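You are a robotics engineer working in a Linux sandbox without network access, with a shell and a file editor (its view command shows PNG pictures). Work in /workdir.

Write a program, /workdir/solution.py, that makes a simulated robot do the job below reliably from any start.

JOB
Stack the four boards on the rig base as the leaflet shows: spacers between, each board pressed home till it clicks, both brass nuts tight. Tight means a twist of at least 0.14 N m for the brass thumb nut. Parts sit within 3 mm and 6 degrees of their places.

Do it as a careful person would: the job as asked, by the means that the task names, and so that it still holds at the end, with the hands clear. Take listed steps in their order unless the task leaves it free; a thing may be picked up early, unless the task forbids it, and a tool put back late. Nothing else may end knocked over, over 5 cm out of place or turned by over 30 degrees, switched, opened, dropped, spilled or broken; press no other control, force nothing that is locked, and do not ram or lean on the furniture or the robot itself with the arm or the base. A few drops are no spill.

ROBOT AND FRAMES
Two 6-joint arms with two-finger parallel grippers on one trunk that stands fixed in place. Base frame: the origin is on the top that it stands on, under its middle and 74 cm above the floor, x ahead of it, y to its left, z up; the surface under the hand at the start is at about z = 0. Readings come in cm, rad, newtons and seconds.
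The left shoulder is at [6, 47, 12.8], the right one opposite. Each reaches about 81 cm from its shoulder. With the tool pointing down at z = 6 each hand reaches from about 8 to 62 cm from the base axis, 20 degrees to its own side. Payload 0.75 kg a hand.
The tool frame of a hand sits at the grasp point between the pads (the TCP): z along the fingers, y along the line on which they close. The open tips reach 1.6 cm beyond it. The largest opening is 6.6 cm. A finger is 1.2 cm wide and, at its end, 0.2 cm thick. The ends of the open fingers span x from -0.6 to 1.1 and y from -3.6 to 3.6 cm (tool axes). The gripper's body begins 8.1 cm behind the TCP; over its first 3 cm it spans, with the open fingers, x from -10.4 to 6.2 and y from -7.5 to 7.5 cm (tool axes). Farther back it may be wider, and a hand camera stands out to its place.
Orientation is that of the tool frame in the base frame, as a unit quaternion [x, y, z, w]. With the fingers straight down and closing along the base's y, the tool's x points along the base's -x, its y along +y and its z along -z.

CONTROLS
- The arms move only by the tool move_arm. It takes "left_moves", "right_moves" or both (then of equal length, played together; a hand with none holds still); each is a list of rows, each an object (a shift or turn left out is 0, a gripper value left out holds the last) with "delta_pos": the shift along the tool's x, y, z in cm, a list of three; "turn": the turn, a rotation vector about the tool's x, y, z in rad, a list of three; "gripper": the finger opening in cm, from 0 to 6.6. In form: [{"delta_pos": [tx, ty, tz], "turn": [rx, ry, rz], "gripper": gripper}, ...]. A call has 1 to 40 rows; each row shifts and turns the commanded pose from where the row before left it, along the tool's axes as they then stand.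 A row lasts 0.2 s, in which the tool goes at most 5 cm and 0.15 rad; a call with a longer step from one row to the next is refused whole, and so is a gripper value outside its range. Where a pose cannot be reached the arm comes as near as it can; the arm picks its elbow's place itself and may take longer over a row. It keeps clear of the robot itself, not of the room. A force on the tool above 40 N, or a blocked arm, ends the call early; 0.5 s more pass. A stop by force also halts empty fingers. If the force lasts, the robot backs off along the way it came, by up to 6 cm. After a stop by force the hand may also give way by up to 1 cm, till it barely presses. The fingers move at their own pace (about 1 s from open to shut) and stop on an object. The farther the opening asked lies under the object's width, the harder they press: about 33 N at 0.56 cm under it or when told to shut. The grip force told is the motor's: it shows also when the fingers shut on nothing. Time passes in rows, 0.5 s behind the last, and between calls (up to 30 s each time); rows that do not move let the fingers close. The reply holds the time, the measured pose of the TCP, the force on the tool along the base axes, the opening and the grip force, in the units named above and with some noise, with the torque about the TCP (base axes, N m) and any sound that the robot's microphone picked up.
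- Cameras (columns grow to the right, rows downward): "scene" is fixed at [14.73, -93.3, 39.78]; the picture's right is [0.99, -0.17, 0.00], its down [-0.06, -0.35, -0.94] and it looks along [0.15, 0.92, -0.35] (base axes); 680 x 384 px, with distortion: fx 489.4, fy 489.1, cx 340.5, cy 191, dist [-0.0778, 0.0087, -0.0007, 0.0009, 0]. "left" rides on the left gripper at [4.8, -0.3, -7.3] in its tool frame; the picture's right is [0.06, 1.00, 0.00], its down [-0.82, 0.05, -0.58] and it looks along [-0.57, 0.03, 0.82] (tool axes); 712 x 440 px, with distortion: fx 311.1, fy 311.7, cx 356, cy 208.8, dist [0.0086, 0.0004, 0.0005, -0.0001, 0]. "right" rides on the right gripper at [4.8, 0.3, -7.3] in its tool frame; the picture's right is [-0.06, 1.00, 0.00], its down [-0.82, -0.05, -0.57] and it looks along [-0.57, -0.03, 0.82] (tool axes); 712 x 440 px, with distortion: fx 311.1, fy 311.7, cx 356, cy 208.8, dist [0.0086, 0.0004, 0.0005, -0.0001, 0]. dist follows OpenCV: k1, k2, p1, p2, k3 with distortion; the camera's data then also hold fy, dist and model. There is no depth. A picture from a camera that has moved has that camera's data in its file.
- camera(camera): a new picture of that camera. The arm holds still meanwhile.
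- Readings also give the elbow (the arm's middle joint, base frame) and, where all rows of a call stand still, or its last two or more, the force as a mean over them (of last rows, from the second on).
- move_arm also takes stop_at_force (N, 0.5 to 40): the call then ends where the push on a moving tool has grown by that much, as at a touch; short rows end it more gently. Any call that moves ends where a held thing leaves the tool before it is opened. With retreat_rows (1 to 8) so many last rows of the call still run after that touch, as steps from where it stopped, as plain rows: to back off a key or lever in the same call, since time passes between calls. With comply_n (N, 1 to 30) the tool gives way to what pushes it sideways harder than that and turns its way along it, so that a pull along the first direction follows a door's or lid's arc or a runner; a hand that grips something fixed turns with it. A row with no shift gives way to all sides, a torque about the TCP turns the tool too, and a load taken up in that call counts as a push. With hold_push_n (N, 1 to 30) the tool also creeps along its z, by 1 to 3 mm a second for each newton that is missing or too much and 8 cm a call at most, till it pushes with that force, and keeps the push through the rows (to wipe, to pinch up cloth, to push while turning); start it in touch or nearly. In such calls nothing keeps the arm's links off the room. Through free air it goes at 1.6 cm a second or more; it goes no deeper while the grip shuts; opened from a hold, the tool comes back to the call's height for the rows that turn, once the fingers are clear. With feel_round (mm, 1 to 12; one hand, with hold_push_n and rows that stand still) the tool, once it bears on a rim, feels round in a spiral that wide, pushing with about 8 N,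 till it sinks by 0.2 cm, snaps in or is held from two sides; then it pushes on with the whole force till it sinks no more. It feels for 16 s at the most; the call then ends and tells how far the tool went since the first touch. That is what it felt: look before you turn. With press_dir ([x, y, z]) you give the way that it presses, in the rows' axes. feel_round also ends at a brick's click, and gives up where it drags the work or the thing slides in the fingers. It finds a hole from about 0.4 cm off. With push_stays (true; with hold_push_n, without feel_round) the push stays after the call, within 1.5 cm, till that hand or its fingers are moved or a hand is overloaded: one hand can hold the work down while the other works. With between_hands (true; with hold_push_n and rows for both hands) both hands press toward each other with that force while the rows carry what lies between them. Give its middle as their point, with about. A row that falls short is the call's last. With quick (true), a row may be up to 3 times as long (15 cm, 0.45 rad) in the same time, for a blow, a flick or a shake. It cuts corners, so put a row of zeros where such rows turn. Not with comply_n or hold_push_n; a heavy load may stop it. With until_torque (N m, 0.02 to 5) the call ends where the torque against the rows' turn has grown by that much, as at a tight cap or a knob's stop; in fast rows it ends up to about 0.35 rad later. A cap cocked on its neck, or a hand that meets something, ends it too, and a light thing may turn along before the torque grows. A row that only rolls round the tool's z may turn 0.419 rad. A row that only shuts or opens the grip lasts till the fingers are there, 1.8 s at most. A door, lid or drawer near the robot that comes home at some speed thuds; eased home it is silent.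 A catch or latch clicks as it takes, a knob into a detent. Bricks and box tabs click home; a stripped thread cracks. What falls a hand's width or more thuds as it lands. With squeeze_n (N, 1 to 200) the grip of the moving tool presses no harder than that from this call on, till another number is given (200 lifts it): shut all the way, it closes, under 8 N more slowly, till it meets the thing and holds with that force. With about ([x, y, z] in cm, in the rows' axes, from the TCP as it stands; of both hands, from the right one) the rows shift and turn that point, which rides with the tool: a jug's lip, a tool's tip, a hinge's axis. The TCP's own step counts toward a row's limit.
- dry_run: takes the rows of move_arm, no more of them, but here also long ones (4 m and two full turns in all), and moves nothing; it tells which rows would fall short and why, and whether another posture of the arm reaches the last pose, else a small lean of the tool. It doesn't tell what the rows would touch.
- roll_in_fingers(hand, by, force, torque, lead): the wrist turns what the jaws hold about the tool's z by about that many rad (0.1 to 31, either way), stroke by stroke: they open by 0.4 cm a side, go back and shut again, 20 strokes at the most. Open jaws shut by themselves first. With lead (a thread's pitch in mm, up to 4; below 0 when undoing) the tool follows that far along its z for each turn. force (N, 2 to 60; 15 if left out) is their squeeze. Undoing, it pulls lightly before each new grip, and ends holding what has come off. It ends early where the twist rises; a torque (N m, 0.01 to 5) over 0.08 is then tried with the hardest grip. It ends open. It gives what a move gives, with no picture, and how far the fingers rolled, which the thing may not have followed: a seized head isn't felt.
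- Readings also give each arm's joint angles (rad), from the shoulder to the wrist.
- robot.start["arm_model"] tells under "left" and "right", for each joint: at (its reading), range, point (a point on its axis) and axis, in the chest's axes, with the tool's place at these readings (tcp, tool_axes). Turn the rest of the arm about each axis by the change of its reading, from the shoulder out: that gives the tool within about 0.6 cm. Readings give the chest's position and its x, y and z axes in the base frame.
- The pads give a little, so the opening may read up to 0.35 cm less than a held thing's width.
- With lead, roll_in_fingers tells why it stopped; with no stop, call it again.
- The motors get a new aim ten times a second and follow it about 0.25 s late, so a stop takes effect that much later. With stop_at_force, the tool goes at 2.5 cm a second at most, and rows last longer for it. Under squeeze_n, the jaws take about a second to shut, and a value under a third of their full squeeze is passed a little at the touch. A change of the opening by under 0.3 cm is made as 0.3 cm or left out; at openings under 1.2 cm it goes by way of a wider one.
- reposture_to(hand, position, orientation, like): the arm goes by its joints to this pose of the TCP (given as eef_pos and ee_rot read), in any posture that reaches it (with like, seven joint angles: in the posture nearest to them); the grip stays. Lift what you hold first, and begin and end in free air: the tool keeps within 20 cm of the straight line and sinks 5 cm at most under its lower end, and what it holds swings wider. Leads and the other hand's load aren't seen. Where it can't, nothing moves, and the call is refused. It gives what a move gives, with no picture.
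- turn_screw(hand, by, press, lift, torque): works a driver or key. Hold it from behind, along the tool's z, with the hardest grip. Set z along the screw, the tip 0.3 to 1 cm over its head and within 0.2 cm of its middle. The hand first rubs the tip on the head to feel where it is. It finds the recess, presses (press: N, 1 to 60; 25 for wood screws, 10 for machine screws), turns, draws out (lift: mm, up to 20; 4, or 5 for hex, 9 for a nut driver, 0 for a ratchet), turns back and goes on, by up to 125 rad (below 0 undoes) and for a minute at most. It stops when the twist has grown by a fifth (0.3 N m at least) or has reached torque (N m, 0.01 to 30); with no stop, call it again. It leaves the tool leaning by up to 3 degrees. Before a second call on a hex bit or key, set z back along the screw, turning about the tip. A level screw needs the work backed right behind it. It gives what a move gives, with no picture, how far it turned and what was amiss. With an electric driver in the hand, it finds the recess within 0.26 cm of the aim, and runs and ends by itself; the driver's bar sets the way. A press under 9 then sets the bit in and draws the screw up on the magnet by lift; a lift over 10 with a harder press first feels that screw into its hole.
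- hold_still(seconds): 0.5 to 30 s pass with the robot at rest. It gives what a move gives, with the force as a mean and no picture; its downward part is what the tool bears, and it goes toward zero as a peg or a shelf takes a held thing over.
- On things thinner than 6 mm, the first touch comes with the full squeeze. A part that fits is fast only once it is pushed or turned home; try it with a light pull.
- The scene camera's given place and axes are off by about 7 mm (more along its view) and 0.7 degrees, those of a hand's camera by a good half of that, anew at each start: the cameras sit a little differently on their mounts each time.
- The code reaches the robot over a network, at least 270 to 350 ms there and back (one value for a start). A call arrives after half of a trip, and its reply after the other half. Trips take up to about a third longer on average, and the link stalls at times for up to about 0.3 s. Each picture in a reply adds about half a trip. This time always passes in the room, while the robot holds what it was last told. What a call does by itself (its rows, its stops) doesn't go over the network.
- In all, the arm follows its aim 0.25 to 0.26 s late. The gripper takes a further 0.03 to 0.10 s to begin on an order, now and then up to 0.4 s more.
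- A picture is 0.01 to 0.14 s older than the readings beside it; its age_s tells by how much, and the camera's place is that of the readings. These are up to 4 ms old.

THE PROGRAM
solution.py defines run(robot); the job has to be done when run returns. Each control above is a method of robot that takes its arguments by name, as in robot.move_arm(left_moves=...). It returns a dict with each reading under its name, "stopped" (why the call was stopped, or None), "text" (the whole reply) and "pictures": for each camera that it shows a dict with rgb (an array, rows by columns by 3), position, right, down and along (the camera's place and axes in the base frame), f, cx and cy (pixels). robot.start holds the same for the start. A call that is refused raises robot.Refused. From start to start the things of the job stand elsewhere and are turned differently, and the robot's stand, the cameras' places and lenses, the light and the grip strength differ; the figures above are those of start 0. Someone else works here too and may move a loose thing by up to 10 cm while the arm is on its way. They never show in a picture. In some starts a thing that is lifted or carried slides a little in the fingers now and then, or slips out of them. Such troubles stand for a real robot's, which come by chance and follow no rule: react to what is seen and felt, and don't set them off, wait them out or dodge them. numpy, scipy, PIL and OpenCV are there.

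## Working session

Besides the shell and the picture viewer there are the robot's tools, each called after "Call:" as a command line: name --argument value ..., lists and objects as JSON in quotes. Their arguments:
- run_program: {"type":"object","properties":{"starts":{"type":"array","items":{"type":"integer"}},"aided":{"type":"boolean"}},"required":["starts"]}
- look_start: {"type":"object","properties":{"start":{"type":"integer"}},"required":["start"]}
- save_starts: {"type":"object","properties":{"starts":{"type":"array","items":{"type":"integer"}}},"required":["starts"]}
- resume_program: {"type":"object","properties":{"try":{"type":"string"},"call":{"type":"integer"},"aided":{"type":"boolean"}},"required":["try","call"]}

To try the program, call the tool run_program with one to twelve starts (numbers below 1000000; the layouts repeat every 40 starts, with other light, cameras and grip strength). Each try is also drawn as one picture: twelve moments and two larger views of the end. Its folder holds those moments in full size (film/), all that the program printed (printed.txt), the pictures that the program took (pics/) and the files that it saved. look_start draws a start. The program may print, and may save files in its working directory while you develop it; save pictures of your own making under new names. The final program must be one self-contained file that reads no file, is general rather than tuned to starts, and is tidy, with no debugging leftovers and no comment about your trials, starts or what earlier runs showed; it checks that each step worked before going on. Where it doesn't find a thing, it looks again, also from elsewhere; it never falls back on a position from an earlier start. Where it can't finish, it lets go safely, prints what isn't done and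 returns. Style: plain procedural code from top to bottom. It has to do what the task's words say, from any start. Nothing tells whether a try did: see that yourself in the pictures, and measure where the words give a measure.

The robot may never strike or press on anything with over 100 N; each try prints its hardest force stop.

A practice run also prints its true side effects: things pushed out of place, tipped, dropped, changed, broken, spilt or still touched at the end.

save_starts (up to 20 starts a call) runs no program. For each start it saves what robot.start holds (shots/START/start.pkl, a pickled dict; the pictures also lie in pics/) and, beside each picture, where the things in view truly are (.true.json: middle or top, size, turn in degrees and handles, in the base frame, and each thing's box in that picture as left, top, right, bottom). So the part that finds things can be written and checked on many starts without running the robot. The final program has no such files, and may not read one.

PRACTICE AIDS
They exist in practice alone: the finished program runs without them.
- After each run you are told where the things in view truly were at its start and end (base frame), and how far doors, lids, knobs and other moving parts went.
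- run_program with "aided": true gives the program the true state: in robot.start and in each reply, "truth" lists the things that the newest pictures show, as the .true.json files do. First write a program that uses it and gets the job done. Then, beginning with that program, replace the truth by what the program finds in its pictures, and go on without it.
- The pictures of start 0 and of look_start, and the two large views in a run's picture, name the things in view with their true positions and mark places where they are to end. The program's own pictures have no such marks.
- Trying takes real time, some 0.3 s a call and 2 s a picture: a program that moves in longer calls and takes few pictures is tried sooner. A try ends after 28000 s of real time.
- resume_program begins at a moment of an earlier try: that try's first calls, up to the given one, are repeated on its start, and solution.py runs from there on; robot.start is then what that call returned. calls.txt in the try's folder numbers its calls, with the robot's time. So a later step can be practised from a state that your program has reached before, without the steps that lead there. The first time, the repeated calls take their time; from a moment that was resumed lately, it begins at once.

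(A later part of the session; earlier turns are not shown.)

```bash
cd /workdir && cat src/c_move.py
```

```text
# ---------------------------------------------------------------- moving

def correction(links, numbers):
    """The pose that takes a read tool pose to the true one: each joint has an offset and sags under its load."""
    T = np.eye(4)
    for axis, point, angle in zip(links[0], links[1], numbers[:6] + numbers[12:] * links[2]):
        turn = rot(axis * angle)
        T = T @ pose(point - turn @ point, turn)
    return T


def read_pose(reply, arm):
    return pose(reply[arm + "_eef_pos"], Rotation.from_quat(reply[arm + "_ee_rot"]).as_matrix())


def note(reply):
    S["reply"], S["opening"], S["read"] = reply, reply["right_opening"], read_pose(reply, "right")
    S["q"] = np.array(reply["right_joint angles"])[JOINTS]
    S["links"] = link_data(S["q"])
    S["clicks"] += "snap" in reply.get("heard", "")
    return reply


def tool():
    return correction(S["links"], S["numbers"]) @ S["read"]


def polar(T):
    """Bearing and distance from the shoulder, height, and the hand's yaw as the wrist can reach it."""
    dx, dy = T[:2, 3] - S["shoulder"][:2]
    bearing = np.arctan2(dy, dx)
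    return np.array([bearing, np.hypot(dx, dy), T[2, 3], bearing + wrap(np.arctan2(-T[0, 1], T[1, 1]) - bearing)])


def joints_for(goal):
    """The joint readings at which the tool truly stands at goal, or None if it is out of reach."""
    bearing, _, _, yaw = polar(goal)
    q, limits = np.array([bearing, 0.3, 1.4, 0, 1.6, bearing - yaw]), np.array(S["arm"]["range"])[JOINTS]
    for _ in range(25):
        miss = gap(goal, correction(link_data(q), S["numbers"]) @ chain(q)[2])
        if np.abs(miss).max() < 1e-3:
            return q if (q > limits[:, 0] + 0.08).all() and (q < limits[:, 1] - 0.08).all() and q[2] > 0.3 else None
        step = np.linalg.lstsq(jacobian(q), miss, rcond=None)[0]
        q = q + step / max(1, 2 * np.abs(step).max())
    return None


def reachable(goal):
    """Whether the arm can take this pose, with the gripper clear of the arm's foot and of the mast."""
    q = joints_for(goal)
    if q is None:
        return False
    points = carry(chain(q)[2], BODY)
    from_foot, from_mast = (np.hypot(*(points[:, :2] - post[:2]).T) for post in (S["shoulder"], S["chest"][:3, 3]))
    return (from_foot + np.maximum(points[:, 2] - FOOT_TOP, 0)).min() > FOOT_R and from_foot[0] > FOOT_R + 1.2 and from_mast.min() > MAST_R


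def within_reach(goal):
    """The goal, leant outward about the fingertips as little as it takes to reach it."""
    bearing = polar(goal)[0]
    for lean in np.arange(0, 0.9, 0.08):
        leant = nudge(goal, np.r_[0, 0, 0, lean * np.sin(bearing), -lean * np.cos(bearing), 0])
        if joints_for(leant) is not None:
            return leant
    raise Failed("a place is out of reach")


def sweep(start, end, pace):
    """Poses from start to end, round the shoulder, at most pace cm apart and eased in and out."""
    a, b = polar(start), polar(end)
    upright = rot(-a[3] * Z) @ start[:3, :3]
    tilt = rotvec(rot(-b[3] * Z) @ end[:3, :3] @ upright.T)
    length = np.linalg.norm((b - a)[:3] * [max(a[1], b[1]), 1, 1])
    count = int(1.3 * max(length / pace, (abs(b[3] - a[3]) + np.linalg.norm(tilt)) / 0.14)) + 1
    poses = []
    for t in np.arange(1, count + 1) / count:
        t -= 0.28 * np.sin(2 * np.pi * t) / (2 * np.pi)
        bearing, distance, height, yaw = a + t * (b - a)
        place = S["shoulder"][:2] + distance * np.array([np.cos(bearing), np.sin(bearing)])
        poses.append(pose([*place, height], rot(yaw * Z) @ rot(t * tilt) @ upright))
    return poses


def rows_along(poses):
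    steps = [inverse(a) @ b for a, b in zip(poses, poses[1:])]
    return [{"delta_pos": step[:3, 3].tolist(), "turn": rotvec(step[:3, :3]).tolist()} for step in steps]


def holds(kind):
    return -0.45 < S["opening"] - 2 * (ROUND[kind]["r"] if kind in ROUND else BOARD_HALF[0]) < 0.2


def move(robot, rows, **options):
    reply = note(robot.move_arm(right_moves=rows, **options))
    if reply["stopped"]:
        S["aim"] = S["q"] + FRICTION * [0, 1, 0, 0, 0, 0]  # the command is now the measured pose, below which the arm sags
    if S["load"] and not holds(S["load"]):
        S["load"] = None
        raise Lost("a part left the fingers")
    return reply


def trail():
    """How far each joint still lags behind the angle at which it would come to rest."""
    return np.clip(S["aim"] - S["q"], -FRICTION, FRICTION)


def travel(robot, goals, pace=4.0, opening=None):
    """Go through these true poses, to within some millimetres. Tells whether it got there."""
    path, q, lag = [S["read"]], S["q"], trail()
    for goal in goals:
        before, q = q, joints_for(goal)
        if q is None:
            raise Failed("a place is out of reach")
        lag = np.clip(lag + q - before, -FRICTION, FRICTION)
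        aim = nudge(inverse(correction(link_data(q), S["numbers"])) @ goal, jacobian(q) @ (lag - trail()))
        path += sweep(path[-1], aim, pace)
    rows = rows_along(path) + [{}]
    if opening is not None:
        rows[0]["gripper"] = opening
    for first in range(0, len(rows), 40):
        reply = move(robot, rows[first:first + 40])
        if reply["stopped"] or "out of reach" in reply["text"]:
            return False
    S["aim"] = S["q"] + lag
    return True


def fly(robot, goal, opening=None):
    """Go to a true pose by way of a height at which the hand and its load clear the rods."""
    for _ in range(2):
        way = [within_reach(lifted(T, SAFE - T[2, 3])) for T in (tool(), goal) if T[2, 3] < SAFE - 0.5]
        if travel(robot, way + [goal], opening=opening):
            return
    raise Failed("the arm was stopped on its way")


def creep(robot, goal, pace=1.5, **options):
    """A short, straight move to a true pose, with allowance for the friction in each joint that turns about."""
    before, slopes = S["q"], jacobian(S["q"])
    ahead = link_data(before + np.clip(np.linalg.solve(slopes, gap(goal, tool())), -0.4, 0.4))
    step = gap(inverse(correction(ahead, S["numbers"])) @ goal, S["read"])
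    change = np.linalg.solve(slopes, step)
    lag = np.where(np.abs(change) > 0.0006, np.sign(change) * FRICTION, trail())
    step = step + slopes @ (lag - trail())
    count = int(max(np.linalg.norm(step[:3]) / pace, np.linalg.norm(step[3:]) / 0.08)) + 1
    reply = move(robot, rows_along([nudge(S["read"], step * k / count) for k in range(count + 1)]) + [{}], **options)
    if not reply["stopped"]:
        S["aim"] = lag + np.where((S["q"] - before) * np.sign(change) > 0.002, S["q"], before + change)
    return reply


def settle(robot, goal, within, tries=8):
    """Creep to a true pose till the hand is about that near to it sideways."""
    for k in range(tries):
        miss = gap(goal, tool())
        if np.hypot(*miss[:2]) < within + 0.015 * k and abs(miss[2]) < 0.2:
            return
        creep(robot, goal)


def rise(robot, height):
    """Lift the hand straight up, and see that it has got there."""
    goal = lifted(tool(), height)
    for _ in range(4):
        creep(robot, goal, 2.0)
        if tool()[2, 3] > goal[2, 3] - 0.7:
            return
    raise Failed("the hand could not be lifted")


def press_down(robot, force, rows=3, **options):
    """Sink straight down till the hand pushes with this force."""
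    return move(robot, [{}] * rows, hold_push_n=force, press_dir=(-S["read"][2, :3]).tolist(), **options)


def set_fingers(robot, opening):
    S["load"] = None
    return move(robot, [{"gripper": opening}])


def park_left_arm(robot):
    for _ in range(3):
        here = read_pose(S["reply"], "left")
        if here[1, 3] > 33:
            return
        aside = gap(hand([28, 42, max(here[2, 3], 23)]), here)
        note(robot.move_arm(left_moves=rows_along([nudge(here, aside * t) for t in np.linspace(0, 1, 22)])))
    raise Failed("the left arm could not be moved aside")


# ---------------------------------------------------------------- looking

def true_camera(view, numbers):
    return correction(view["links"], numbers) @ view["given"] @ inverse(S["mount"]) @ nudge(S["mount"], numbers[6:12])


def clear_of_fingers(view, margin):
    clear = np.zeros(view["rgb"].shape[:2], np.uint8)
    clear[4:-4, 4:-4] = 1
    for s in (-1, 1):
        corners = project(view, nudge(S["mount"], S["numbers"][6:12]), (FINGER + view["opening"] / 2 * Y) * [1, s, 1])
        hull = cv2.convexHull(np.vstack([corners, [view["cx"] + s * 1500, 1500]]).astype(np.int32))
        cv2.fillConvexPoly(clear, hull, 0)
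        cv2.polylines(clear, [hull], True, 0, 2 * margin)
    return clear


def given_camera(picture):
    u, _, vt = np.linalg.svd(np.stack([picture["right"], picture["down"], picture["along"]], 1))
    return pose(picture["position"], u @ vt)


def look(robot):
    reply = robot.camera(camera="right")
    S["clicks"] += "snap" in reply.get("heard", "")
    view = dict(reply["pictures"]["right"])
    view.update(rgb=view["rgb"].astype(np.float32), given=given_camera(view), links=S["links"], opening=S["opening"])
    view["camera"] = true_camera(view, S["numbers"])
    view["tool"] = correction(S["links"], S["numbers"]) @ view["given"] @ inverse(S["mount"])
    view["clear"] = clear_of_fingers(view, 5 if S["calibrated"] else 22)
    return view


def top_view(view, height, scale, centre=None, half=30.0):
    """The picture as seen from straight above on the plane at this height, with scale px to the cm.
    Gives it (rows along x, columns along y), where it is valid, and the x and y of its first pixel."""
    camera = view["camera"]
    centre = camera[:2, 3] + 0.35 * half * camera[:2, 2] if centre is None else np.array(centre[:2])
    steps = np.arange(-half, half, 1 / scale)
    grid = np.stack(np.meshgrid(centre[0] + steps, centre[1] + steps, [height], indexing="ij"), -1)[:, :, 0]
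    pixels, rays = project(view, camera, grid), grid - camera[:3, 3]
    steep = -rays[..., 2] > 0.62 * np.linalg.norm(rays, axis=-1)
    valid = (sample(view["clear"], pixels, cv2.INTER_NEAREST) > 0) & steep & (rays @ camera[:3, 2] > 1)
    return sample(view["rgb"], pixels), valid, centre - half


def peaks(score, count, spacing):
    tops = np.argwhere((score >= cv2.dilate(score, np.ones((spacing, spacing)))) & (score > 0))
    return tops[np.argsort(-score[tuple(tops.T)])[:count]]


def inside(x, y, half):
    return (np.abs(x) <= half[0]) & (np.abs(y) <= half[1])


def base_pattern(x, y):
    """Where the bare rig is bright (1) and dark (-1): the pale frame round the black board."""
    return inside(x, y, np.add(RIG_HALF, 1)) - 2 * inside(x, y, RIG_HALF)


def board_pattern(x, y):
    """Where any of the boards is bright (1) and dark (-1): its bare ends and corners, and its two headers."""
    headers = inside(x - 2.5, y, (0.3, 2.7)) | inside(x + 2.5, y, (0.3, 1.4))
    return 1 * (inside(x, y, BOARD_HALF) & (np.abs(y) > np.where(x < -2, 1.6, 3))) - headers


def seek_pattern(view, pattern, height, count):
    """The likeliest places (x, y, yaw) of a pattern that lies at this height."""
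    scale, yaws, scores = 4, np.radians(np.arange(-180, 180, 7.5)), []
    image, valid, corner = top_view(view, height, scale)
    both = np.dstack([np.log(12 + image.max(2)) * valid, valid]).astype(np.float32)
    x, y = np.mgrid[-8 * scale:8 * scale + 1, -8 * scale:8 * scale + 1] / scale
    for yaw in yaws:
        signs = pattern(x * np.cos(yaw) + y * np.sin(yaw), y * np.cos(yaw) - x * np.sin(yaw))
        bright, dark = (cv2.filter2D(both, -1, (signs == s) / (signs == s).sum(), borderType=cv2.BORDER_CONSTANT) for s in (1, -1))
        contrast = bright[..., 0] / (bright[..., 1] + 1e-3) - dark[..., 0] / (dark[..., 1] + 1e-3)
        scores.append(contrast * np.clip(2 * np.minimum(bright[..., 1], dark[..., 1]) - 0.7, 0, 1))
    return [(*(corner + top / scale), yaws[np.argmax([score[tuple(top)] for score in scores])])
            for top in peaks(np.max(scores, 0), count, 2 * scale + 1)]


# ---------------------------------------------------------------- the rig and the calibration

def stack_top():
    return RIG_TOP + S["level"] * LEVEL


def looking_at(place, height, yaw, lean=0.0, ahead=0.38):
    """The hand pose at this height whose camera sees the place at an angle ahead of the fingers' direction."""
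    T = hand([0, 0, height], yaw, lean)
    eye, ray = carry(T, S["mount"][:3, 3] + S["numbers"][6:9]), T[:3, :3] @ [-np.sin(ahead), 0, np.cos(ahead)]
    T[:2, 3] = (place - eye - ray * (place[2] - eye[2]) / ray[2])[:2]
    return T


def look_down_on(robot, place):
    """A picture from above of a place on the table and its surroundings, as steep as the arm's reach allows."""
    bearing = polar(pose(place))[0]
    for height, lean, ahead in [(24, 0, 0.2), (20, 0, 0.2), (18, -0.2, 0.3), (20, 0.1, 0.3), (17, 0.2, 0.3), (15, 0.35, 0.3), (15, 0.5, 0.35)]:
        goal = looking_at(place, height, bearing, lean, ahead)
        if reachable(goal):
            break
    fly(robot, within_reach(goal), OPEN)
    return look(robot)


def guess_rig(view):
    """Rough poses of the rig, by its top board if it has one. The bare rig has its front toward the robot."""
    if S["level"]:
        return [flat(*found) for found in seek_pattern(view, board_pattern, stack_top() + 0.6, 2)]
    return [flat(x, y, wrap(2 * yaw) / 2) for x, y, yaw in seek_pattern(view, base_pattern, RIG_TOP, 4)]


def find_rig(view):
    """The bare rig, without help from the calibration."""
    fits = [fit_outline(view, view["camera"], rig_outline(), guess @ flat(0, 0, turn), [1, 1, 1.5, 0.05, 0.05, 0.1], (10, 7, 5, 3, 2, 2))
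            for guess in guess_rig(view) for turn in (-0.06, 0.06)]
    return max((fit for fit in fits if fit[1] > 0.6 and fit[2] > 90), key=lambda fit: fit[2], default=None)


def add_sighting(view, fit):
    """Add a fit of the rig to the calibration, which is chosen so that all pictures show the rig in one place."""
    lever = np.eye(6)
    lever[:3, 3:] = -np.cross(np.eye(3), fit[0][:3, 3] - view["camera"][:3, 3])
    spread = np.linalg.inv(fit[3].T @ fit[3] + 1e-3 * np.eye(6)) + lever @ np.diag([0.02 ** 2] * 3 + [0.0008 ** 2] * 3) @ lever.T
    spread += np.diag(np.square([0, 0, 0.02, 0.005, 0.005, 0]))
    S["sightings"].append((view, inverse(view["camera"]) @ fit[0], np.linalg.cholesky(np.linalg.inv(spread)).T))

    def misses(unknowns):
        numbers, rig = unknowns[:18], flat(*unknowns[18:])
        rows = [weight @ gap(true_camera(shot, numbers) @ seen, rig) for shot, seen, weight in S["sightings"]]
        return np.concatenate([numbers / NUMBER_SPREAD] + rows)

    start = np.r_[S["numbers"], S["rig"][:2, 3], yaw_of(S["rig"])]
    best = least_squares(misses, start, loss="soft_l1", x_scale=np.r_[NUMBER_SPREAD, 0.3, 0.3, 0.02], max_nfev=15).x
    S["numbers"], S["rig"] = best[:18], flat(*best[18:])
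    trace("calibration", len(S["sightings"]), np.sqrt(np.mean(misses(best)[18:] ** 2)), np.abs(misses(best)[18:]).max())


def calibrate(robot):
    """Find the rig, then look at it from all sides and fit the joints' offsets and the camera's place."""
    for x, y in [(33, -20), (33, -8), (33, -32), (42, -20), (24, -20), (42, -8), (42, -32), (24, -8), (24, -32), (33, 4)]:
        fly(robot, within_reach(looking_at(np.array([x, y, 0.0]), 24, 0, ahead=0.3)), OPEN)
        note(robot.hold_still(seconds=4))
        view = look(robot)
        fit = find_rig(view)
        if fit:
            break
    else:
        raise Failed("the rig base was not found")
    S["rig"], views = flat(*fit[0][:2, 3], yaw_of(fit[0])), [view]
    add_sighting(view, fit)
    for height, yaw, lean in [(15, 0, 0), (14, 0.1, 0.45), (14, -0.8, 0.2), (14, -1.6, 0.4), (14, -1.6, -0.2), (14, 0, -0.4),
                              (14, 0.8, 0), (14, 1.6, 0.5), (14, 1.6, -0.1), (14, 2.6, 0), (14, 1.6, -0.5), (26, 0.8, -0.1)]:
        goal = looking_at(carry(S["rig"], RIG_TOP * Z), height, yaw, lean)
        if joints_for(goal) is None:
            continue
        fly(robot, goal)
        view = look(robot)
        views.append(view)
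        fit = fit_outline(view, view["camera"], rig_outline(), S["rig"], [0.7, 0.7, 0.7, 0.04, 0.04, 0.05], (12, 8, 5, 3, 2, 2))
        fit = fit if fit[1] > 0.6 and fit[2] > 60 else find_rig(view)
        if fit:
            add_sighting(view, fit)
    if len(S["sightings"]) < 6:
        raise Failed("the rig base was not seen well enough")
    S["calibrated"] = True
    for view in views:
        view["camera"] = true_camera(view, S["numbers"])
        view["clear"] = clear_of_fingers(view, 5)
    return views


def begin(robot):
    start = robot.start
    S.clear()
    S.update(arm=start["arm_model"]["right"], chest=pose(np.round(start["chest position"], 1), np.array(start["chest axes"]).T),
             numbers=np.zeros(18), sightings=[], calibrated=False, parts=[], missed=[], level=0, load=None, clicks=0)
    S["shoulder"] = carry(S["chest"], S["arm"]["point"][1])
    note(start)
    S["aim"], S["mount"] = S["q"], inverse(S["read"]) @ given_camera(start["pictures"]["right"])
```

```bash
cd /workdir && cat src/d_find.py
```

```text
# ---------------------------------------------------------------- finding the loose parts

def round_about(image, radius):
    """The image as seen from each pixel in eight directions, radius px away."""
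    shifts = [np.float32([[1, 0, radius * np.cos(a)], [0, 1, radius * np.sin(a)]]) for a in np.arange(8) * np.pi / 4]
    return np.stack([cv2.warpAffine(image, shift, image.shape[1::-1], borderMode=cv2.BORDER_REPLICATE) for shift in shifts])


def seek_holes(view, height, centre=None, half=26.0):
    """The x and y of the darkest small holes at this height, and how dark each is against its rim."""
    scale = 10
    image, valid, corner = top_view(view, height, scale, centre, half)
    image = cv2.GaussianBlur(np.log(image[..., :2].mean(2) + 12), (0, 0), 1.0)
    depth = np.sort(round_about(image, 0.44 * scale), 0)[:3].mean(0) - image
    tops = peaks(depth * cv2.erode(valid.astype(np.uint8), np.ones((11, 11))) - 0.08, 70, scale + 1)
    return corner + tops / scale, depth[tuple(tops.T)]


def colours_at(view, points):
    pixels = project(view, view["camera"], points)
    return sample(view["rgb"], pixels)[0][sample(view["clear"], pixels, cv2.INTER_NEAREST)[0] > 0]


def seek_round(view, kind):
    """Spacers or nuts that stand on the table, by their bore and their pale or golden face: (pose, score) of each."""
    size, found = ROUND[kind], []
    for (x, y), depth in zip(*seek_holes(view, size["high"])):
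        face, beyond = (np.log(12 + colours_at(view, circle([x, y, size["high"]], size["r"] + d, GREY, 12)[:, :3]))
                        for d in (-0.17, 0.2))
        if min(len(face), len(beyond)) < 12:
            continue
        golden, paler = np.median(face[:, 0] - face[:, 2]), np.sort((face - beyond)[:, 2])
        if kind == "spacer":
            rim = 2 * paler[5] * (golden < 0.55)
        else:
            rim = np.sort(np.linalg.norm(face - beyond, axis=1))[3] * (golden > 0.6 or paler[3] > 0.15)
        if rim > 0.08:
            place, share, _, _ = fit_outline(view, view["camera"], round_outline(kind), flat(x, y, 0),
                                             [0.2, 0.2, 0, 0, 0, 0], (3, 2, 1.5))
            score = share * np.sqrt(min(depth, 4 * rim) * min(depth, rim))
            if share > (0.45 if kind == "spacer" else 0.65) and score > 0.27 and not on_rig(place):
                found.append((place, score))
    return found


def find_round(view, kind, near):
    """From close by, the pose of a spacer or nut that stands within 2 cm of near, or None."""
    holes = seek_holes(view, near[2, 3] + ROUND[kind]["high"], near[:3, 3], 2.0)[0]
    fits = [fit_contour(view, kind, flat(x, y, 0, near[2, 3]), [0.3, 0.3, 0.05, 0, 0, 0]) for x, y in [near[:2, 3], *holes[:4]]]
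    place, share, count, _ = max(fits, key=lambda fit: fit[2])
    trace("round", share, count, place[:3, 3] - near[:3, 3])
    return flat(*place[:2, 3], 0, near[2, 3]) if share > 0.55 and count > 20 else None


def colour_names(view, points):
    return ["white" if rgb.min() > 0.55 * rgb.max() else ["red", "green", "blue"][rgb.argmax()]
            for rgb in colours_at(view, points) if rgb.max() > 35 and np.ptp(rgb) + rgb.max() > 75]


def colour_of(view, board):
    """The colour of a board at this pose, or None if its face there is not of one colour."""
    names = colour_names(view, carry(board, [[x, y, 0] for x in (-1.6, 0.3, 2.4) for y in (-4.6, -3.4, 3.4, 4.6)]))
    return next((name for name in ORDER if names.count(name) >= 7), None)


def seek_boards(view):
    """The pose of each board that lies on the table, by its colour: found by its two holes or where it was before."""
    holes, fits = seek_holes(view, BOARD_LYING)[0], []
    guesses = [(part["place"], (12, 8)) for part in S["parts"] if part["kind"] in ORDER]
    for a, b in np.argwhere(np.abs(np.linalg.norm(holes[:, None] - holes, axis=2) - 2 * HOLE_Y) < 0.25):
        dx, dy = holes[b] - holes[a]
        guesses.append((flat(*(holes[a] + holes[b]) / 2, np.arctan2(-dx, dy), BOARD_LYING) @ pose(-HOLE_X * X), ()))
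    for guess, reaches in guesses:
        colour = colour_of(view, guess)
        if colour in ORDER[S["level"]:] and not on_rig(guess):
            place, share, count, _ = fit_outline(view, view["camera"], board_outline(colour), guess,
                                                 [0.2, 0.2, 0.15, 0.01, 0.01, 0.03], (*reaches, 5, 3, 2, 2))
            if share > 0.75 and count > 70:
                fits.append((count, colour, flat(*place[:2, 3], yaw_of(place), BOARD_LYING)))
    return {colour: place for _, colour, place in sorted(fits, key=lambda fit: fit[0])}


def on_rig(place):
    return (np.abs(carry(inverse(S["rig"]), place[:3, 3])[:2]) < PLATE_HALF).all()


def enter(kind, place, score=1.0):
    """Put a loose part on the list, in the stead of what was listed for it before."""
    S["parts"] = [part for part in S["parts"] if part["kind"] != kind or kind in ROUND and apart(part, place) > 0.5]
    S["parts"].append(dict(kind=kind, place=place, score=score))
    return S["parts"][-1]


def note_parts(view):
    """List what this picture shows on the table, but for the holes of larger parts that look like smaller ones."""
    for colour, place in seek_boards(view).items():
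        enter(colour, place)
    for kind in ROUND:
        for place, score in seek_round(view, kind):
            enter(kind, place, score)
    covers = [part for part in S["parts"] if part["kind"] != "spacer"]
    S["parts"] = [part for part in S["parts"] if part["kind"] in ORDER or
                  all(apart(cover, part["place"]) > 0 for cover in covers if cover["kind"] != part["kind"])]


def apart(part, place):
    """How far a place lies outside a part's footprint."""
    x, y, _ = np.abs(carry(inverse(part["place"]), place[:3, 3]))
    if part["kind"] in ROUND:
        return np.hypot(x, y) - ROUND[part["kind"]]["r"]
    half = PLATE_HALF if part["kind"] == "rig" else BOARD_HALF
    return max(x - half[0], y - half[1])


def fit_fallen(view, kind, spot):
    """The pose of the middle of a spacer or nut that lies at this spot, and the share of its contour that fits."""
    size, fits = ROUND[kind], []
    middle = pose((size["high"] + size["hem"]) / 2 * Z)
    for tilt, heading, shift in product(size["tilts"], np.arange(16) * np.pi / 8, (0, 0.4, 0.8)):
        height = 0.93 * size["r"] * np.sin(tilt) + (size["high"] - size["hem"]) / 2 * np.cos(tilt)
        place = spot @ flat(0, 0, heading, height) @ pose(shift * size["r"] * X, rot(tilt * Y)) @ inverse(middle)
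        for _ in range(2):
            place, share, _, _ = fit_contour(view, kind, place, [0.3, 0.3, 0, 0, 0, 0.2])
        fits.append((place @ middle, share))
    return max(fits, key=lambda fit: fit[1])


def seek_fallen(view, kind):
    """Spacers or nuts that lie on their side or askew on the bare table: (pose of its middle, score) of each."""
    radius, scale, found = ROUND[kind]["r"], 6, []
    image, valid, corner = top_view(view, radius, scale, half=22)
    image = cv2.GaussianBlur(np.log(image + 12), (0, 0), 0.35 * radius * scale)
    contrast = np.sort((image - round_about(image, (radius + 0.75) * scale)) @ ROUND_MIX[kind], 0)[:3].mean(0)
    unlike_table = np.linalg.norm(image - np.median(image[valid], 0), axis=2)
    contrast *= np.sort(round_about(unlike_table, (radius + 1.2) * scale), 0)[5] < 0.7
    contrast *= cv2.erode(valid.astype(np.uint8), np.ones((2 * scale + 1,) * 2))
    for top in peaks(contrast - 0.08, 30, 2 * scale + 1):
        spot = flat(*(corner + top / scale), 0)
        if len(found) < 4 and not on_rig(spot) and all(apart(part, spot) > 0.4 for part in S["parts"]):
            place, share = fit_fallen(view, kind, spot)
            found.append((place, share * min(1, contrast[tuple(top)] / 0.2)))
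    return [fit for fit in found if fit[1] > 0.4]


def known(kind):
    return [part for part in S["parts"] if part["kind"] == kind]


def survey(robot):
    """Look over the table till all the parts are known."""
    for place in TABLE:
        if len(known("spacer")) >= 2 * len(ORDER) and len(known("nut")) >= 2 and all(map(known, ORDER)):
            return
        note_parts(look_down_on(robot, place))
```

```bash
cd /workdir && cat src/e_job.py
```

```text
# ---------------------------------------------------------------- picking up

def grip_of(kind):
    """Where a part is taken: a point in the tool's frame, the same in the part's, and the fingers' opening."""
    if kind == "spacer":
        return np.array([0.45, 0, 0.95]), 1.0 * Z, 2.5
    if kind == "nut":
        return np.array([0.4, 0, 0.9]), 1.25 * Z, 3.8
    return np.array([0.4, 0, 0.9]), -0.08 * Z, OPEN


def grasp_pose(part, yaw, lean):
    in_tool, in_part, _ = grip_of(part["kind"])
    return hand(carry(part["place"], in_part), yaw, lean) @ pose(-in_tool)


def close_look(part, yaw, lean):
    """The hand pose from which a part is measured just before it is taken."""
    height, ahead = (7.0, 0.25) if part["kind"] in ROUND else (8.5, 0.46)
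    return looking_at(carry(part["place"], grip_of(part["kind"])[1]), height, yaw, lean, ahead)


def finger_room(part, yaw):
    """How far the open fingertips stay from the part's neighbours."""
    others = [other for other in S["parts"] if other is not part] + [dict(kind="rig", place=S["rig"])]
    reach = grip_of(part["kind"])[2] / 2
    spots = [flat(*part["place"][:2, 3], yaw) @ pose([x, s * (reach + y), 0]) for s in (-1, 1) for x in (-0.8, 0.8) for y in (0, 0.9)]
    return min(apart(other, spot) for other in others for spot in spots)


def hand_room(T, opening):
    """How far the fingers, the gripper's body and its camera stay from the stack and its rods."""
    finger = np.concatenate([np.linspace(FINGER[0], [x, 3.6, -5.5], 5) for x in (-2.9, 0, 2.3)]) + opening / 2 * Y
    body = [[x, y, -8.1] for x in (-2.9, 2.4) for y in (0, 2.5, 5, 7.5)] + [[6.2, 1, -6.8], [4, 1, -6.8], [-7, 2.5, -10], [-10.4, 2.5, -10]]
    points = carry(inverse(S["rig"]) @ T, np.concatenate([np.vstack([finger, body]) * [1, s, 1] for s in (-1, 1)]))
    top = ROD_TOP + (1.2 if S["level"] == len(ORDER) else 0)
    return (np.abs(points) - [*RIG_HALF, top]).max(1).min()


def choose_grasp(part):
    """The hand's yaw and lean for a part: upright if it can reach, and clear of the neighbours and the stack."""
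    (bearing, distance, _, _), opening = polar(part["place"]), grip_of(part["kind"])[2]
    if part["kind"] in ROUND:
        yaws = bearing + np.arange(-2.6, 2.61, 0.2)
    else:
        yaws = yaw_of(part["place"]) + np.array([1, -1]) * np.pi / 2
    options = []
    for yaw in yaws:
        crowding = 8 * max(0, 0.7 - finger_room(part, yaw)) + (0.2 if distance > 17 else 6) * abs(wrap(yaw - bearing))
        for lean in np.arange(-0.5, 0.71, 0.1):
            room = min(hand_room(T(part, yaw, lean), opening) for T in (grasp_pose, close_look))
            options.append((crowding + 4 * max(0, 1.2 - room) + 6 * abs(lean), yaw, lean))
    for _, yaw, lean in sorted(options):
        grasp = grasp_pose(part, yaw, lean)
        poses = [grasp, lifted(grasp, 2.5)]
        if part["kind"] in ORDER:
            poses += [hand_for(inverse(grasp) @ part["place"], 0, height) for height in (ROD_TOP + 1.5, seat_of(part["kind"]))]
        if all(map(reachable, poses)):
            return yaw, lean
    raise Failed(f"the {part['kind']} lies out of reach")


def way_to_stand(kind, place, opening):
    """The hand's poses to take a fallen spacer or nut, leant one way, and to set it down, leant the other way."""
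    heading, tilt = np.arctan2(place[1, 2], place[0, 2]), np.arccos(place[2, 2])
    grip = pose([-0.42, 0, -1.2 if kind == "spacer" else -0.8])
    standing = [*place[:2, 3], (ROUND[kind]["high"] + ROUND[kind]["hem"]) / 2 + 0.2]
    ways = [(heading, 1), (heading + np.pi, -1)] + [(heading, -1), (heading + np.pi, 1)] * (kind == "spacer")
    for lean, turn, (yaw, way) in product((min(tilt / 2, 0.6), 0.25), (0, 1, -1, 2, -2, 3), ways):
        poses = hand(place[:3, 3], yaw, -way * lean) @ grip, hand(standing, yaw + turn, way * min(tilt - lean, 0.68)) @ grip
        if all(hand_room(T, opening) > 0.5 and reachable(T) and reachable(lifted(T, 3)) for T in poses):
            return poses
    return None


def stand_up(robot, kind, spot):
    """Set the spacer or nut that lies at this spot on its end again."""
    opening = grip_of(kind)[2] + 0.5
    for _ in range(4):
        view = look_down_on(robot, spot)
        note_parts(view)
        fallen = [] if known(kind) else seek_fallen(view, kind)
        near = [(place, score) for place, score in fallen if score > 0.52 and np.linalg.norm(place[:3, 3] - spot) < 4]
        trace("fallen", [(f[0][:3, 3], f[0][:3, 2], round(f[1], 2)) for f in near])
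        poses = near and way_to_stand(kind, max(near, key=lambda fit: fit[1])[0], opening)
        if not poses:
            return
        grasp, upright = poses
        fly(robot, lifted(grasp, 3), opening)
        if grasp_at(robot, grasp, kind):
            travel(robot, [lifted(grasp, 2.5), lifted(upright, 2.5)], 2.0)
            settle(robot, lifted(upright, 0.8), 0.3, 3)
            settle(robot, upright, 0.3, 2)
        set_fingers(robot, opening)
        rise(robot, 3)
        spot = grasp[:3, 3]


def next_part(robot, kind):
    """The part of this kind to take next. If none is known, seek it: first where parts went missing."""
    fallen = []
    for places, least in ((S["missed"][::-1], 0.75), (TABLE, 0.4)):
        for place in places:
            if not known(kind):
                view = look_down_on(robot, place)
                note_parts(view)
                fallen += seek_fallen(view, kind) if kind in ROUND and not known(kind) else []
        for place, score in sorted(fallen, key=lambda fit: -fit[1])[:5]:
            if score > least and not known(kind):
                stand_up(robot, kind, place[:3, 3])
    if not known(kind):
        raise Failed(f"no {kind} was found")
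    boards = [part for part in S["parts"] if part["kind"] in ORDER]
    return min(known(kind), key=lambda part: (part["score"] < 0.4, min([apart(board, part["place"]) for board in boards], default=0)))


def forget(part):
    S["parts"] = [other for other in S["parts"] if other is not part]


def grasp_at(robot, grasp, kind):
    """From just above, come down to this pose and shut the fingers. Tells whether they hold a part of this kind."""
    above = lifted(grasp, 1.6 if kind in ROUND else 2.2)
    travel(robot, [lifted(above, 0.3)])
    settle(robot, above, 0.1)
    creep(robot, grasp, 0.8, stop_at_force=25)
    settle(robot, grasp, 0.15, 1)
    set_fingers(robot, 0)
    return holds(kind)


def seek_again(robot, place):
    """Look from above at a place where a part went missing or may have been upset."""
    S["missed"].append(place[:3, 3] * [1, 1, 0])
    note_parts(look_down_on(robot, S["missed"][-1]))


def pick(robot, kind):
    """Take a part of this kind from the table. Gives its pose in the tool's frame."""
    opening = grip_of(kind)[2]
    for _ in range(8):
        part = next_part(robot, kind)
        yaw, lean = choose_grasp(part)
        fly(robot, within_reach(close_look(part, yaw, lean)), opening)
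        view = look(robot)
        place = find_round(view, kind, part["place"]) if kind in ROUND else seek_boards(view).get(kind)
        forget(part)
        if place is not None and apart(part, place) < 0.6:
            part = enter(kind, place)
            if finger_room(part, yaw) < min(0.3, finger_room(part, choose_grasp(part)[0]) - 0.2):
                continue
            forget(part)
            if kind in ORDER:
                yaw = min(yaw_of(place) + np.array([1, -1]) * np.pi / 2, key=lambda other: abs(wrap(other - yaw)))
            if grasp_at(robot, grasp_pose(part, yaw, lean), kind):
                S["load"], S["taken_at"] = kind, tool()
                held = inverse(tool()) @ (flat(*place[:2, 3], yaw) if kind in ROUND else place)
                held[1, 3] = 0
                rise(robot, 2.5)
                return held
            set_fingers(robot, opening)
            rise(robot, 2.5)
        trace("MISSED", kind)
        seek_again(robot, part["place"])
    raise Failed(f"the {kind} could not be picked up")


def put_back(robot):
    """Set the load down where it was taken."""
    opening = grip_of(S["load"])[2]
    fly(robot, lifted(S["taken_at"], 3))
    creep(robot, lifted(S["taken_at"], 0.1), 0.8, stop_at_force=20)
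    set_fingers(robot, opening)
    rise(robot, 3)
    seek_again(robot, S["taken_at"])


# ---------------------------------------------------------------- the rig and the load, seen together

def hide(view, corners):
    cv2.fillConvexPoly(view["clear"], cv2.convexHull(project(view, view["camera"], corners).astype(np.int32)), 0)


def box(half, low, high):
    return np.array([[x * half[0], y * half[1], z] for x in (-1, 1) for y in (-1, 1) for z in (low, high)])


def refit_rig(view, guess, held):
    """Fits of the rig near a guess, by those of its edges that neither the stack nor the load hides."""
    view = dict(view, clear=view["clear"].copy())
    if S["level"]:
        hide(view, carry(guess, box(np.add(BOARD_HALF, 0.1), RIG_TOP + LEVEL - 0.3, stack_top() + 0.5)))
    if S["load"]:
        size = ROUND.get(S["load"])
        hull = box([size["r"]] * 2, 0, size["high"]) if size else box(np.add(BOARD_HALF, 0.15), -1.2, HEADER_HIGH)
        hide(view, carry(view["tool"] @ held, hull))
    fits = [fit_outline(view, view["camera"], rig_outline(plate), guess, [0.5, 0.5, 0.1, 0, 0, 0.06], reaches)
            for plate in (True, False) for reaches in ((4, 3, 2, 2), (14, 9, 6, 4, 3, 2, 2))]
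    trace("rig", [(round(float(f[1]), 2), f[2]) for f in fits], gap(max(fits, key=lambda fit: fit[2])[0], S["rig"]))
    return [fit for fit in fits if fit[1] > 0.6 and fit[2] > 35 or fit[1] > 0.8 and fit[2] > 20]


def track_rig(view, held=None, guesses=()):
    """Fit the rig anew, for it is light and shifts. Tells whether it was seen."""
    fits = [fit for guess in [S["rig"], *guesses] for fit in refit_rig(view, guess, held)]
    if fits:
        place = max(fits, key=lambda fit: fit[2])[0]
        S["rig"] = flat(*place[:2, 3], yaw_of(place))
    return bool(fits)


def locate_rig(robot):
    """With an empty hand, find the rig again, also if it has been moved: by its dark base or its top board."""
    for shift in [(0, 0, 0), (-5, 8, 0), (-5, -8, 0), (5, 8, 0), (5, -8, 0)]:
        view = look_down_on(robot, carry(S["rig"], stack_top() * Z) + shift)
        if track_rig(view, None, guess_rig(view)):
            return
    raise Failed("the rig base was not found again")


def held_outline(kind, eye):
    """The edges of a spacer or nut that show between the fingers to a camera at eye."""
    size = ROUND[kind]
    rim, hem = (circle(z * Z, size["r"], np.zeros(3), 48) for z in (size["high"], size["hem"]))
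    facing = rim[:, 6:8] @ eye[:2] / np.linalg.norm(eye[:2])
    bore = circle(size["high"] * Z, size["bore"], np.zeros(3), 12)
    return np.vstack([rim[np.abs(facing) > 0.55], hem[facing > 0.55], bore[:12 * (kind == "nut")]])


def track_load(view, held):
    """Fit the held part anew, for it may slide in the fingers. Gives its pose in the tool's frame, and whether it was seen."""
    camera, kind = inverse(view["tool"]) @ view["camera"], S["load"]
    if kind in ORDER:
        guesses = [nudge(held, np.r_[0, 0, sink, 0, tilt, 0]) for sink in (0, 0.5) for tilt in (0, -0.13, 0.13, -0.26, 0.26)]
        fits = [fit_outline(view, camera, board_outline(kind), guess, [0.5, 0.1, 0.3, 0.04, 0.1, 0.04], reaches)
                for guess in guesses for reaches in ((4, 3, 2, 2), (12, 8, 5, 3, 2, 2))]
    else:
        outline = held_outline(kind, carry(inverse(held), camera[:3, 3]))
        fits = [fit_outline(view, camera, outline, pose(shift * X) @ held, [0.3, 0.1, 0.05, 0.01, 0.03, 0], (4, 3, 2, 2))
                for shift in np.arange(-0.6, 0.61, 0.15)]
    place, share, count, _ = max(fits, key=lambda fit: fit[2])
    trace("load", share, count, gap(place, held))
    return (place, True) if share > 0.45 else (held, False)
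```

```bash
cd /workdir && cat src/f_run.py; cat mk.sh; cat devhook.py 2>/dev/null || ls
```

```text
# ---------------------------------------------------------------- onto the rods

def rod_place(rod, height):
    return S["rig"] @ flat(HOLE_X, rod * HOLE_Y, 0, height)


def hand_for(held, rod, height):
    """The hand pose that puts its load on a rod (0: on both), with the load's underside at this height."""
    place = rod_place(rod, height) if rod else lifted(S["rig"], height + BOARD_THICK)
    return place @ inverse(held)


def depth_of(held):
    """How far the load's underside is below the rods' tips."""
    return ROD_TOP - (tool() @ held)[2, 3] + (BOARD_THICK if S["load"] in ORDER else 0)


def hover(robot, held, rod):
    """Carry the load to above its rod (0: both), and measure load and rig on the way. Gives the load's pose in the
    tool's frame, and whether all looks well: both were seen, and a round part has not slid down the fingers."""
    if not rod:  # a board hides the rig below it
        aside = carry(S["rig"], [-18, 0, 21])
        yaw = max(polar(hand_for(held, rod, ROD_TOP))[3], polar(pose(aside))[0] - 2.7)
        fly(robot, within_reach(hand(aside, yaw) @ pose(3 * X)))
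        view = look(robot)
        held, _ = track_load(view, held)
        well = track_rig(view, held)
    fly(robot, hand_for(held, rod, ROD_TOP + 1.5))
    view = look(robot)
    now, seen = track_load(view, held)
    if rod:
        well = track_rig(view, now) and now[0, 3] < held[0, 3] + 0.2
    return now, seen and well


def thread(robot, held, rod):
    """Slip the load over the tip of a rod (0: of both), by feel if need be. Tells whether it went on."""
    creep(robot, hand_for(held, rod, ROD_TOP + 0.8))
    settle(robot, hand_for(held, rod, ROD_TOP + 0.35), 0.05)
    trace("aligned", gap(hand_for(held, rod, ROD_TOP + 0.35), tool()))
    creep(robot, hand_for(held, rod, ROD_TOP - 0.6), 0.3)
    trace("down", gap(hand_for(held, rod, ROD_TOP), tool()))
    if 0.1 < depth_of(held) < 0.28:
        creep(robot, lifted(tool(), -0.4), 0.3)
        trace("further", gap(hand_for(held, rod, ROD_TOP), tool()))
    if depth_of(held) < 0.28:
        reply = press_down(robot, 5, feel_round=3)
        for _ in range(3):
            if not reply["stopped"]:  # only a stop brings the command back from the search to where the hand is
                reply = move(robot, rows_along([S["read"], lifted(S["read"], -0.4)]), stop_at_force=0.5)
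        trace("felt", gap(hand_for(held, rod, ROD_TOP), tool()))
    miss = gap(hand_for(held, rod, ROD_TOP) @ held, tool() @ held)
    if depth_of(held) < 0.28 or np.hypot(*miss[:2]) > 0.55:
        return False
    if rod:
        return True
    now, _ = track_load(look(robot), held)  # a board that only one rod has entered tilts between the fingers
    return abs(gap(now, held)[4]) < 0.06


def deliver(robot, kind, rod, wary):
    """Fetch a part, thread it on its rod (0: on both), lower it and let go; or else put it back and tell False."""
    held = pick(robot, kind)
    if rod and joints_for(hand_for(held, rod, ROD_TOP + 2)) is None:
        held = held @ flat(0, 0, np.pi)
    held, well = hover(robot, held, rod)
    if (well or not wary) and thread(robot, held, rod):
        if kind != "nut":
            creep(robot, hand_for(held, rod, seat_of(kind) + (0.1 if rod else 0.4)))
        trace("seated", gap(hand_for(held, rod, seat_of(kind)), tool()))
        if depth_of(held) > ROD_TOP - seat_of(kind) - 1.1:
            return True
    trace("PUT BACK")
    put_back(robot)
    locate_rig(robot)
    return False


def seat_of(kind):
    """The height at which the underside of the next part of this kind comes to rest."""
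    return THREAD_TOP if kind == "nut" else stack_top() + (kind in ORDER) * ROUND["spacer"]["high"]


def is_in_place(robot, kind, rod):
    """Whether a part of this kind is seen on its rod (0: on both), from one side or another."""
    yaw = polar(tool())[3]
    for yaw in (yaw, wrap(yaw + 0.7), wrap(yaw - 0.7)):
        place = rod_place(rod, seat_of(kind)) if rod else lifted(S["rig"], seat_of(kind) + BOARD_THICK + 0.15)
        fly(robot, within_reach(looking_at(place[:3, 3] + Z, SAFE, yaw, 0, 0.28)))
        view = look(robot)
        if kind == "spacer":
            track_rig(view)
            face = circle(rod_place(rod, seat_of(kind) + ROUND[kind]["high"])[:3, 3], 0.43, GREY, 12)[:, :3]
            trace("spacer", colour_names(view, face).count("white"))
            seen = colour_names(view, face).count("white") >= 7
        elif kind == "nut":
            seen = find_round(view, kind, place) is not None
        else:
            fit = fit_outline(view, view["camera"], board_outline(kind), place, [0.3, 0.3, 0.3, 0.03, 0.03, 0.05], (10, 7, 5, 3, 2, 2))
            trace("board", fit[1], fit[2], gap(fit[0], place))
            seen = fit[1] > 0.6 and fit[2] > 25
        if seen:
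            return True
    return False


def put_on(robot, kind, rod):
    """Get a part of this kind onto its rod (0: onto both), and see that it is there."""
    wary = True
    for _ in range(6):
        try:
            if not deliver(robot, kind, rod, wary):
                wary = False
                continue
        except Lost:
            trace("LOST", tool()[:3, 3])
        let_go = tool()
        over_rig = on_rig(let_go)
        set_fingers(robot, min(grip_of(kind)[2], ROUND[kind]["r"] * 2 + 1) if rod else OPEN)
        rise(robot, max(ROD_TOP + 2.5 - let_go[2, 3], 2) if over_rig else 2)
        if over_rig and is_in_place(robot, kind, rod):
            return
        seek_again(robot, let_go)
    raise Failed(f"the {kind} did not go onto its rod")


def press_home(robot, colour):
    """Press the top board down with the shut fingers, harder step by step till it clicks."""
    yaw = polar(tool())[3]
    for hardest in (27, 30, 30):
        spot = hand(carry(S["rig"], [*PRESS_AT[colour], stack_top() + 0.9]), yaw) @ pose([-0.4, 0, -TIP])
        set_fingers(robot, 0)
        fly(robot, lifted(spot, 1))
        settle(robot, spot, 0.1, 3)
        for force in range(15, hardest + 1, 3):
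            if not S["clicks"]:
                press_down(robot, force, 8)
                trace("pressed", force, 0, S["clicks"], gap(lifted(spot, -0.9), tool()))
        rise(robot, 3)
        if S["clicks"]:
            return
        locate_rig(robot)
    raise Failed(f"the {colour} board did not click")


# ---------------------------------------------------------------- the nuts

def roll_rows(angle, step):
    """Rows that roll the wrist to this angle, slowly at first."""
    rest = angle - S["q"][5]
    sizes = np.minimum(0.3 * np.arange(1, int(abs(rest) / step) + 4), 1)
    return [{"turn": [0, 0, rest * size / sizes.sum()]} for size in sizes]


def turn_nut(robot, torques, doubt):
    """One stroke of the wrist, pressing down lest the rig turn along. It goes inch by inch till so many steps in a
    row (doubt) have shown the nut to run free, then fast till the twist rises, then inch by inch again.
    Gives "free", "snug" or "tight"."""
    free, state = 0, "snug" if doubt > 2 else "free"
    while S["q"][5] < SWING + 0.1 and holds("nut"):
        reply = move(robot, [{"turn": [0, 0, 0.04]}] + [{}] * 3, hold_push_n=NUT_PUSH)
        torques.append(reply["right_ft_torque"][2])
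        twists = torques - np.median(torques[:10])
        trace("inch", S["q"][5], twists[-1], tool()[2, 3])
        if (twists > TIGHT).sum() + 3 * (twists > 2 * TIGHT).sum() >= 7:
            return "tight"
        if twists[-1] > TIGHT:
            state, doubt = "snug", doubt and 12
        free = free + 1 if twists[-1] < SNUG else 0
        if not doubt and free == 4:  # the fingers have slid off the nut's flats
            break
        if doubt and free >= doubt:
            if not move(robot, roll_rows(SWING, 0.16), until_torque=SNUG, hold_push_n=NUT_PUSH)["stopped"]:
                return "free"
            free, doubt, state = 0, 0, "snug"
    return state


def over(nut, height):
    """The hand pose at this height above a nut, at the wrist's present yaw."""
    return hand(nut[:3, 3] + height * Z, polar(tool())[3]) @ pose(-0.1 * X)


def tighten(robot, rod):
    """Screw the nut down stroke by stroke. For each the hand rolls back above the nut and centres on it anew."""
    nut, torques, state = rod_place(rod, THREAD_TOP - 0.1), [], "free"
    set_fingers(robot, 3.8)
    for _ in range(20):
        move(robot, roll_rows(-SWING, 0.4))
        S["aim"][5] = S["q"][5] - FRICTION[5]
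        settle(robot, over(nut, NUT_GRIP + 1.8), 0.2, 4)
        seen = find_round(look(robot), "nut", nut)
        nut = nut if seen is None else seen
        settle(robot, over(nut, NUT_GRIP), 0.15, 4)
        move(robot, [dict(rows_along([S["read"], nudge(S["read"], -jacobian(S["q"]) @ trail())])[0], gripper=0)] + [{}] * 4)
        trace("grip", S["opening"], carry(inverse(tool()), nut[:3, 3]), tool()[2, 3])
        gripped = holds("nut")
        if gripped:
            state = turn_nut(robot, torques, 12 if state == "snug" else 2)
            nut[2, 3] = max(nut[2, 3] - 0.06, THREAD_TOP - 0.45)
        trace("rolled", state, S["q"][5], S["opening"], carry(inverse(tool()), nut[:3, 3]), tool()[2, 3], [t['yaw'] for t in truths(robot, 'rig base')])
        move(robot, [{"delta_pos": [0, 0, -0.6 * gripped]}, {"gripper": 3.8}])
        S["aim"] = S["q"].copy()
        rise(robot, 2)
        if state == "tight":
            return
        if not gripped:
            locate_rig(robot)
            nut = rod_place(rod, nut[2, 3])
            fly(robot, hand(nut[:3, 3] + 5 * Z), 3.8)
    raise Failed("a nut did not get tight")


# ---------------------------------------------------------------- the job

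def build(robot, steps):
    """Do the steps in their order, and strike each off the list once it is done."""
    park_left_arm(robot)
    for view in calibrate(robot):
        note_parts(view)
    survey(robot)
    while steps:
        kind, rod = steps[0]
        S["clicks"] = 0
        put_on(robot, kind, rod)
        if kind in ORDER:
            S["level"] += 1
            press_home(robot, kind)
        elif kind == "nut":
            tighten(robot, rod)
        steps.pop(0)


def withdraw(robot):
    """Set down whatever the hand still holds, and take the hand away from the work."""
    if S["load"]:
        put_back(robot)
    if holds("nut"):
        set_fingers(robot, 3.8)
    fly(robot, hand([26, -36, 25]))
    set_fingers(robot, OPEN)


def run(robot):
    begin(robot)
    steps = [step for colour in ORDER for step in (("spacer", -1), ("spacer", 1), (colour, 0))] + [("nut", -1), ("nut", 1)]
    try:
        build(robot, steps)
        print("The four boards are stacked and clicked home, and both nuts are tight.")
    except (Failed, robot.Refused) as trouble:
        print(f"Stopped, because {trouble}. Not done:", ", ".join(f"{kind} {RODS[rod]}" for kind, rod in steps))
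    try:
        withdraw(robot)
    except (Failed, Lost, robot.Refused) as trouble:
        print("The hand could not be taken clear:", trouble)
#!/bin/bash
# mk.sh exp.py : build solution.py = src + dev hooks + experiment
cd /workdir; cat src/*.py devhook.py $1 > solution.py; python3 names.py solution.py; python3 -c "import runpy;runpy.run_path('solution.py')"
mkdir -p tmp/hist; cat src/*.py > tmp/hist/$(date +%d_%H%M%S).py

# ---- development hooks (never part of the final file)
import pickle, time, traceback, copy
np.set_printoptions(suppress=True, linewidth=200, precision=2)
class Spy:
    def __init__(self, robot):
        self._r = robot; self.start = robot.start; self.Refused = robot.Refused; self.n = 0; self.truth = robot.start.get('truth')
    def __getattr__(self, name):
        def call(**k):
            r = getattr(self._r, name)(**k)
            if name != 'dry_run': self.n += 1
            if isinstance(r, dict):
                if r.get('truth'): self.truth = r['truth']
                dump('call', self.n, name, k, {a: b for a, b in r.items() if a != 'pictures'})
                if r.get('heard') or r.get('stopped'): LOG('  !', self.n, name, r.get('heard'), (r.get('stopped') or '')[:110], r.get('right_opening'))
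            return r
        return call
def dump(*a):
    with open('log.pkl', 'ab') as f: pickle.dump(a, f)
def LOG(*a):
    with open('trace.txt', 'a') as f: print(*a, file=f)
def fmt(x):
    if isinstance(x, np.ndarray) and x.shape == (6,): return str((x * [10, 10, 10, 57, 57, 57]).round(1))
    if isinstance(x, (float, np.floating)): return '%.2f' % x
    return str(x)
def trace(tag, *a):
    r = S['reply']; LOG('  ', ROBOT.n, tag, *map(fmt, a), *([] if tag in ('rig', 'load', 'board', 'round', 'spacer', 'fallen', 'calibration') else ['F', r['right_wrist_force'], 'Tz', r['right_ft_torque'][2]]))
_look = look
def look(robot):
    v = _look(robot); w = dict(v); w['rgb'] = cv2.imencode('.png', v['rgb'].astype(np.uint8))[1]; w.pop('clear')
    dump('view', robot.n, w, S.get('tag'), {k: v for k, v in S.items() if k not in ('reply', 'sightings')}); return v
def snap(robot):
    dump('state', robot.n, {k: v for k, v in S.items() if k != 'reply'})
def tie(robot):
    t = [t for t in robot.start.get('truth') or [] if t['name'] == 'rig base'] or truths(robot, 'rig base')
    if t: t = t[0]; S['own'] = S['rig'] @ inverse(flat(*t['centre'][:2], np.radians(t['yaw'] + 90)))
def own(p): return carry(S['own'], p)
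def truths(robot, name): return [t for t in robot.truth or [] if t['name'] == name]
def tagged(name):
    f = globals()[name]
    def g(robot, *a, **k):
        old = S.get('tag'); S['tag'] = name
        if name == 'survey' and 'own' not in S: tie(robot)
        if name in ('put_on', 'stand_up') or name == 'tighten': snap(robot); LOG(robot.n, name, *[x for x in a if not isinstance(x, np.ndarray)], 't', S['reply']['clock'])
        try: return f(robot, *a, **k)
        finally: S['tag'] = old
    globals()[name] = g
for _n in ('calibrate', 'survey', 'pick', 'hover', 'put_on', 'is_in_place', 'stand_up', 'next_part', 'locate_rig', 'tighten'): tagged(_n)
def restore(robot, run, n):
    global ROBOT
    robot = ROBOT = Spy(robot); robot.n = n; S.update(load=None, clicks=0)
    with open(f'/workdir/runs/{run}/log.pkl', 'rb') as f:
        while True:
            try: e = pickle.load(f)
            except EOFError: break
            if e[1] > n: break
            if e[0] == 'state': S.update(e[2])
            if e[0] == 'view': S.update(e[4])
            if e[0] == 'call' and 'right_eef_pos' in e[4]: last = e[4]
            if e[0] == 'call' and e[4].get('truth'): robot.truth = e[4]['truth']
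    note(last); S.setdefault('aim', S['q'].copy()); snap(robot); return robot
_run = run
def run(robot):
    global ROBOT
    robot = ROBOT = Spy(robot)
    try: _run(robot)
    except Exception: LOG(' | '.join(traceback.format_exc().split('\n')[-8:])); print(traceback.format_exc()[-120:])
    snap(robot); LOG('end', robot.n)
```

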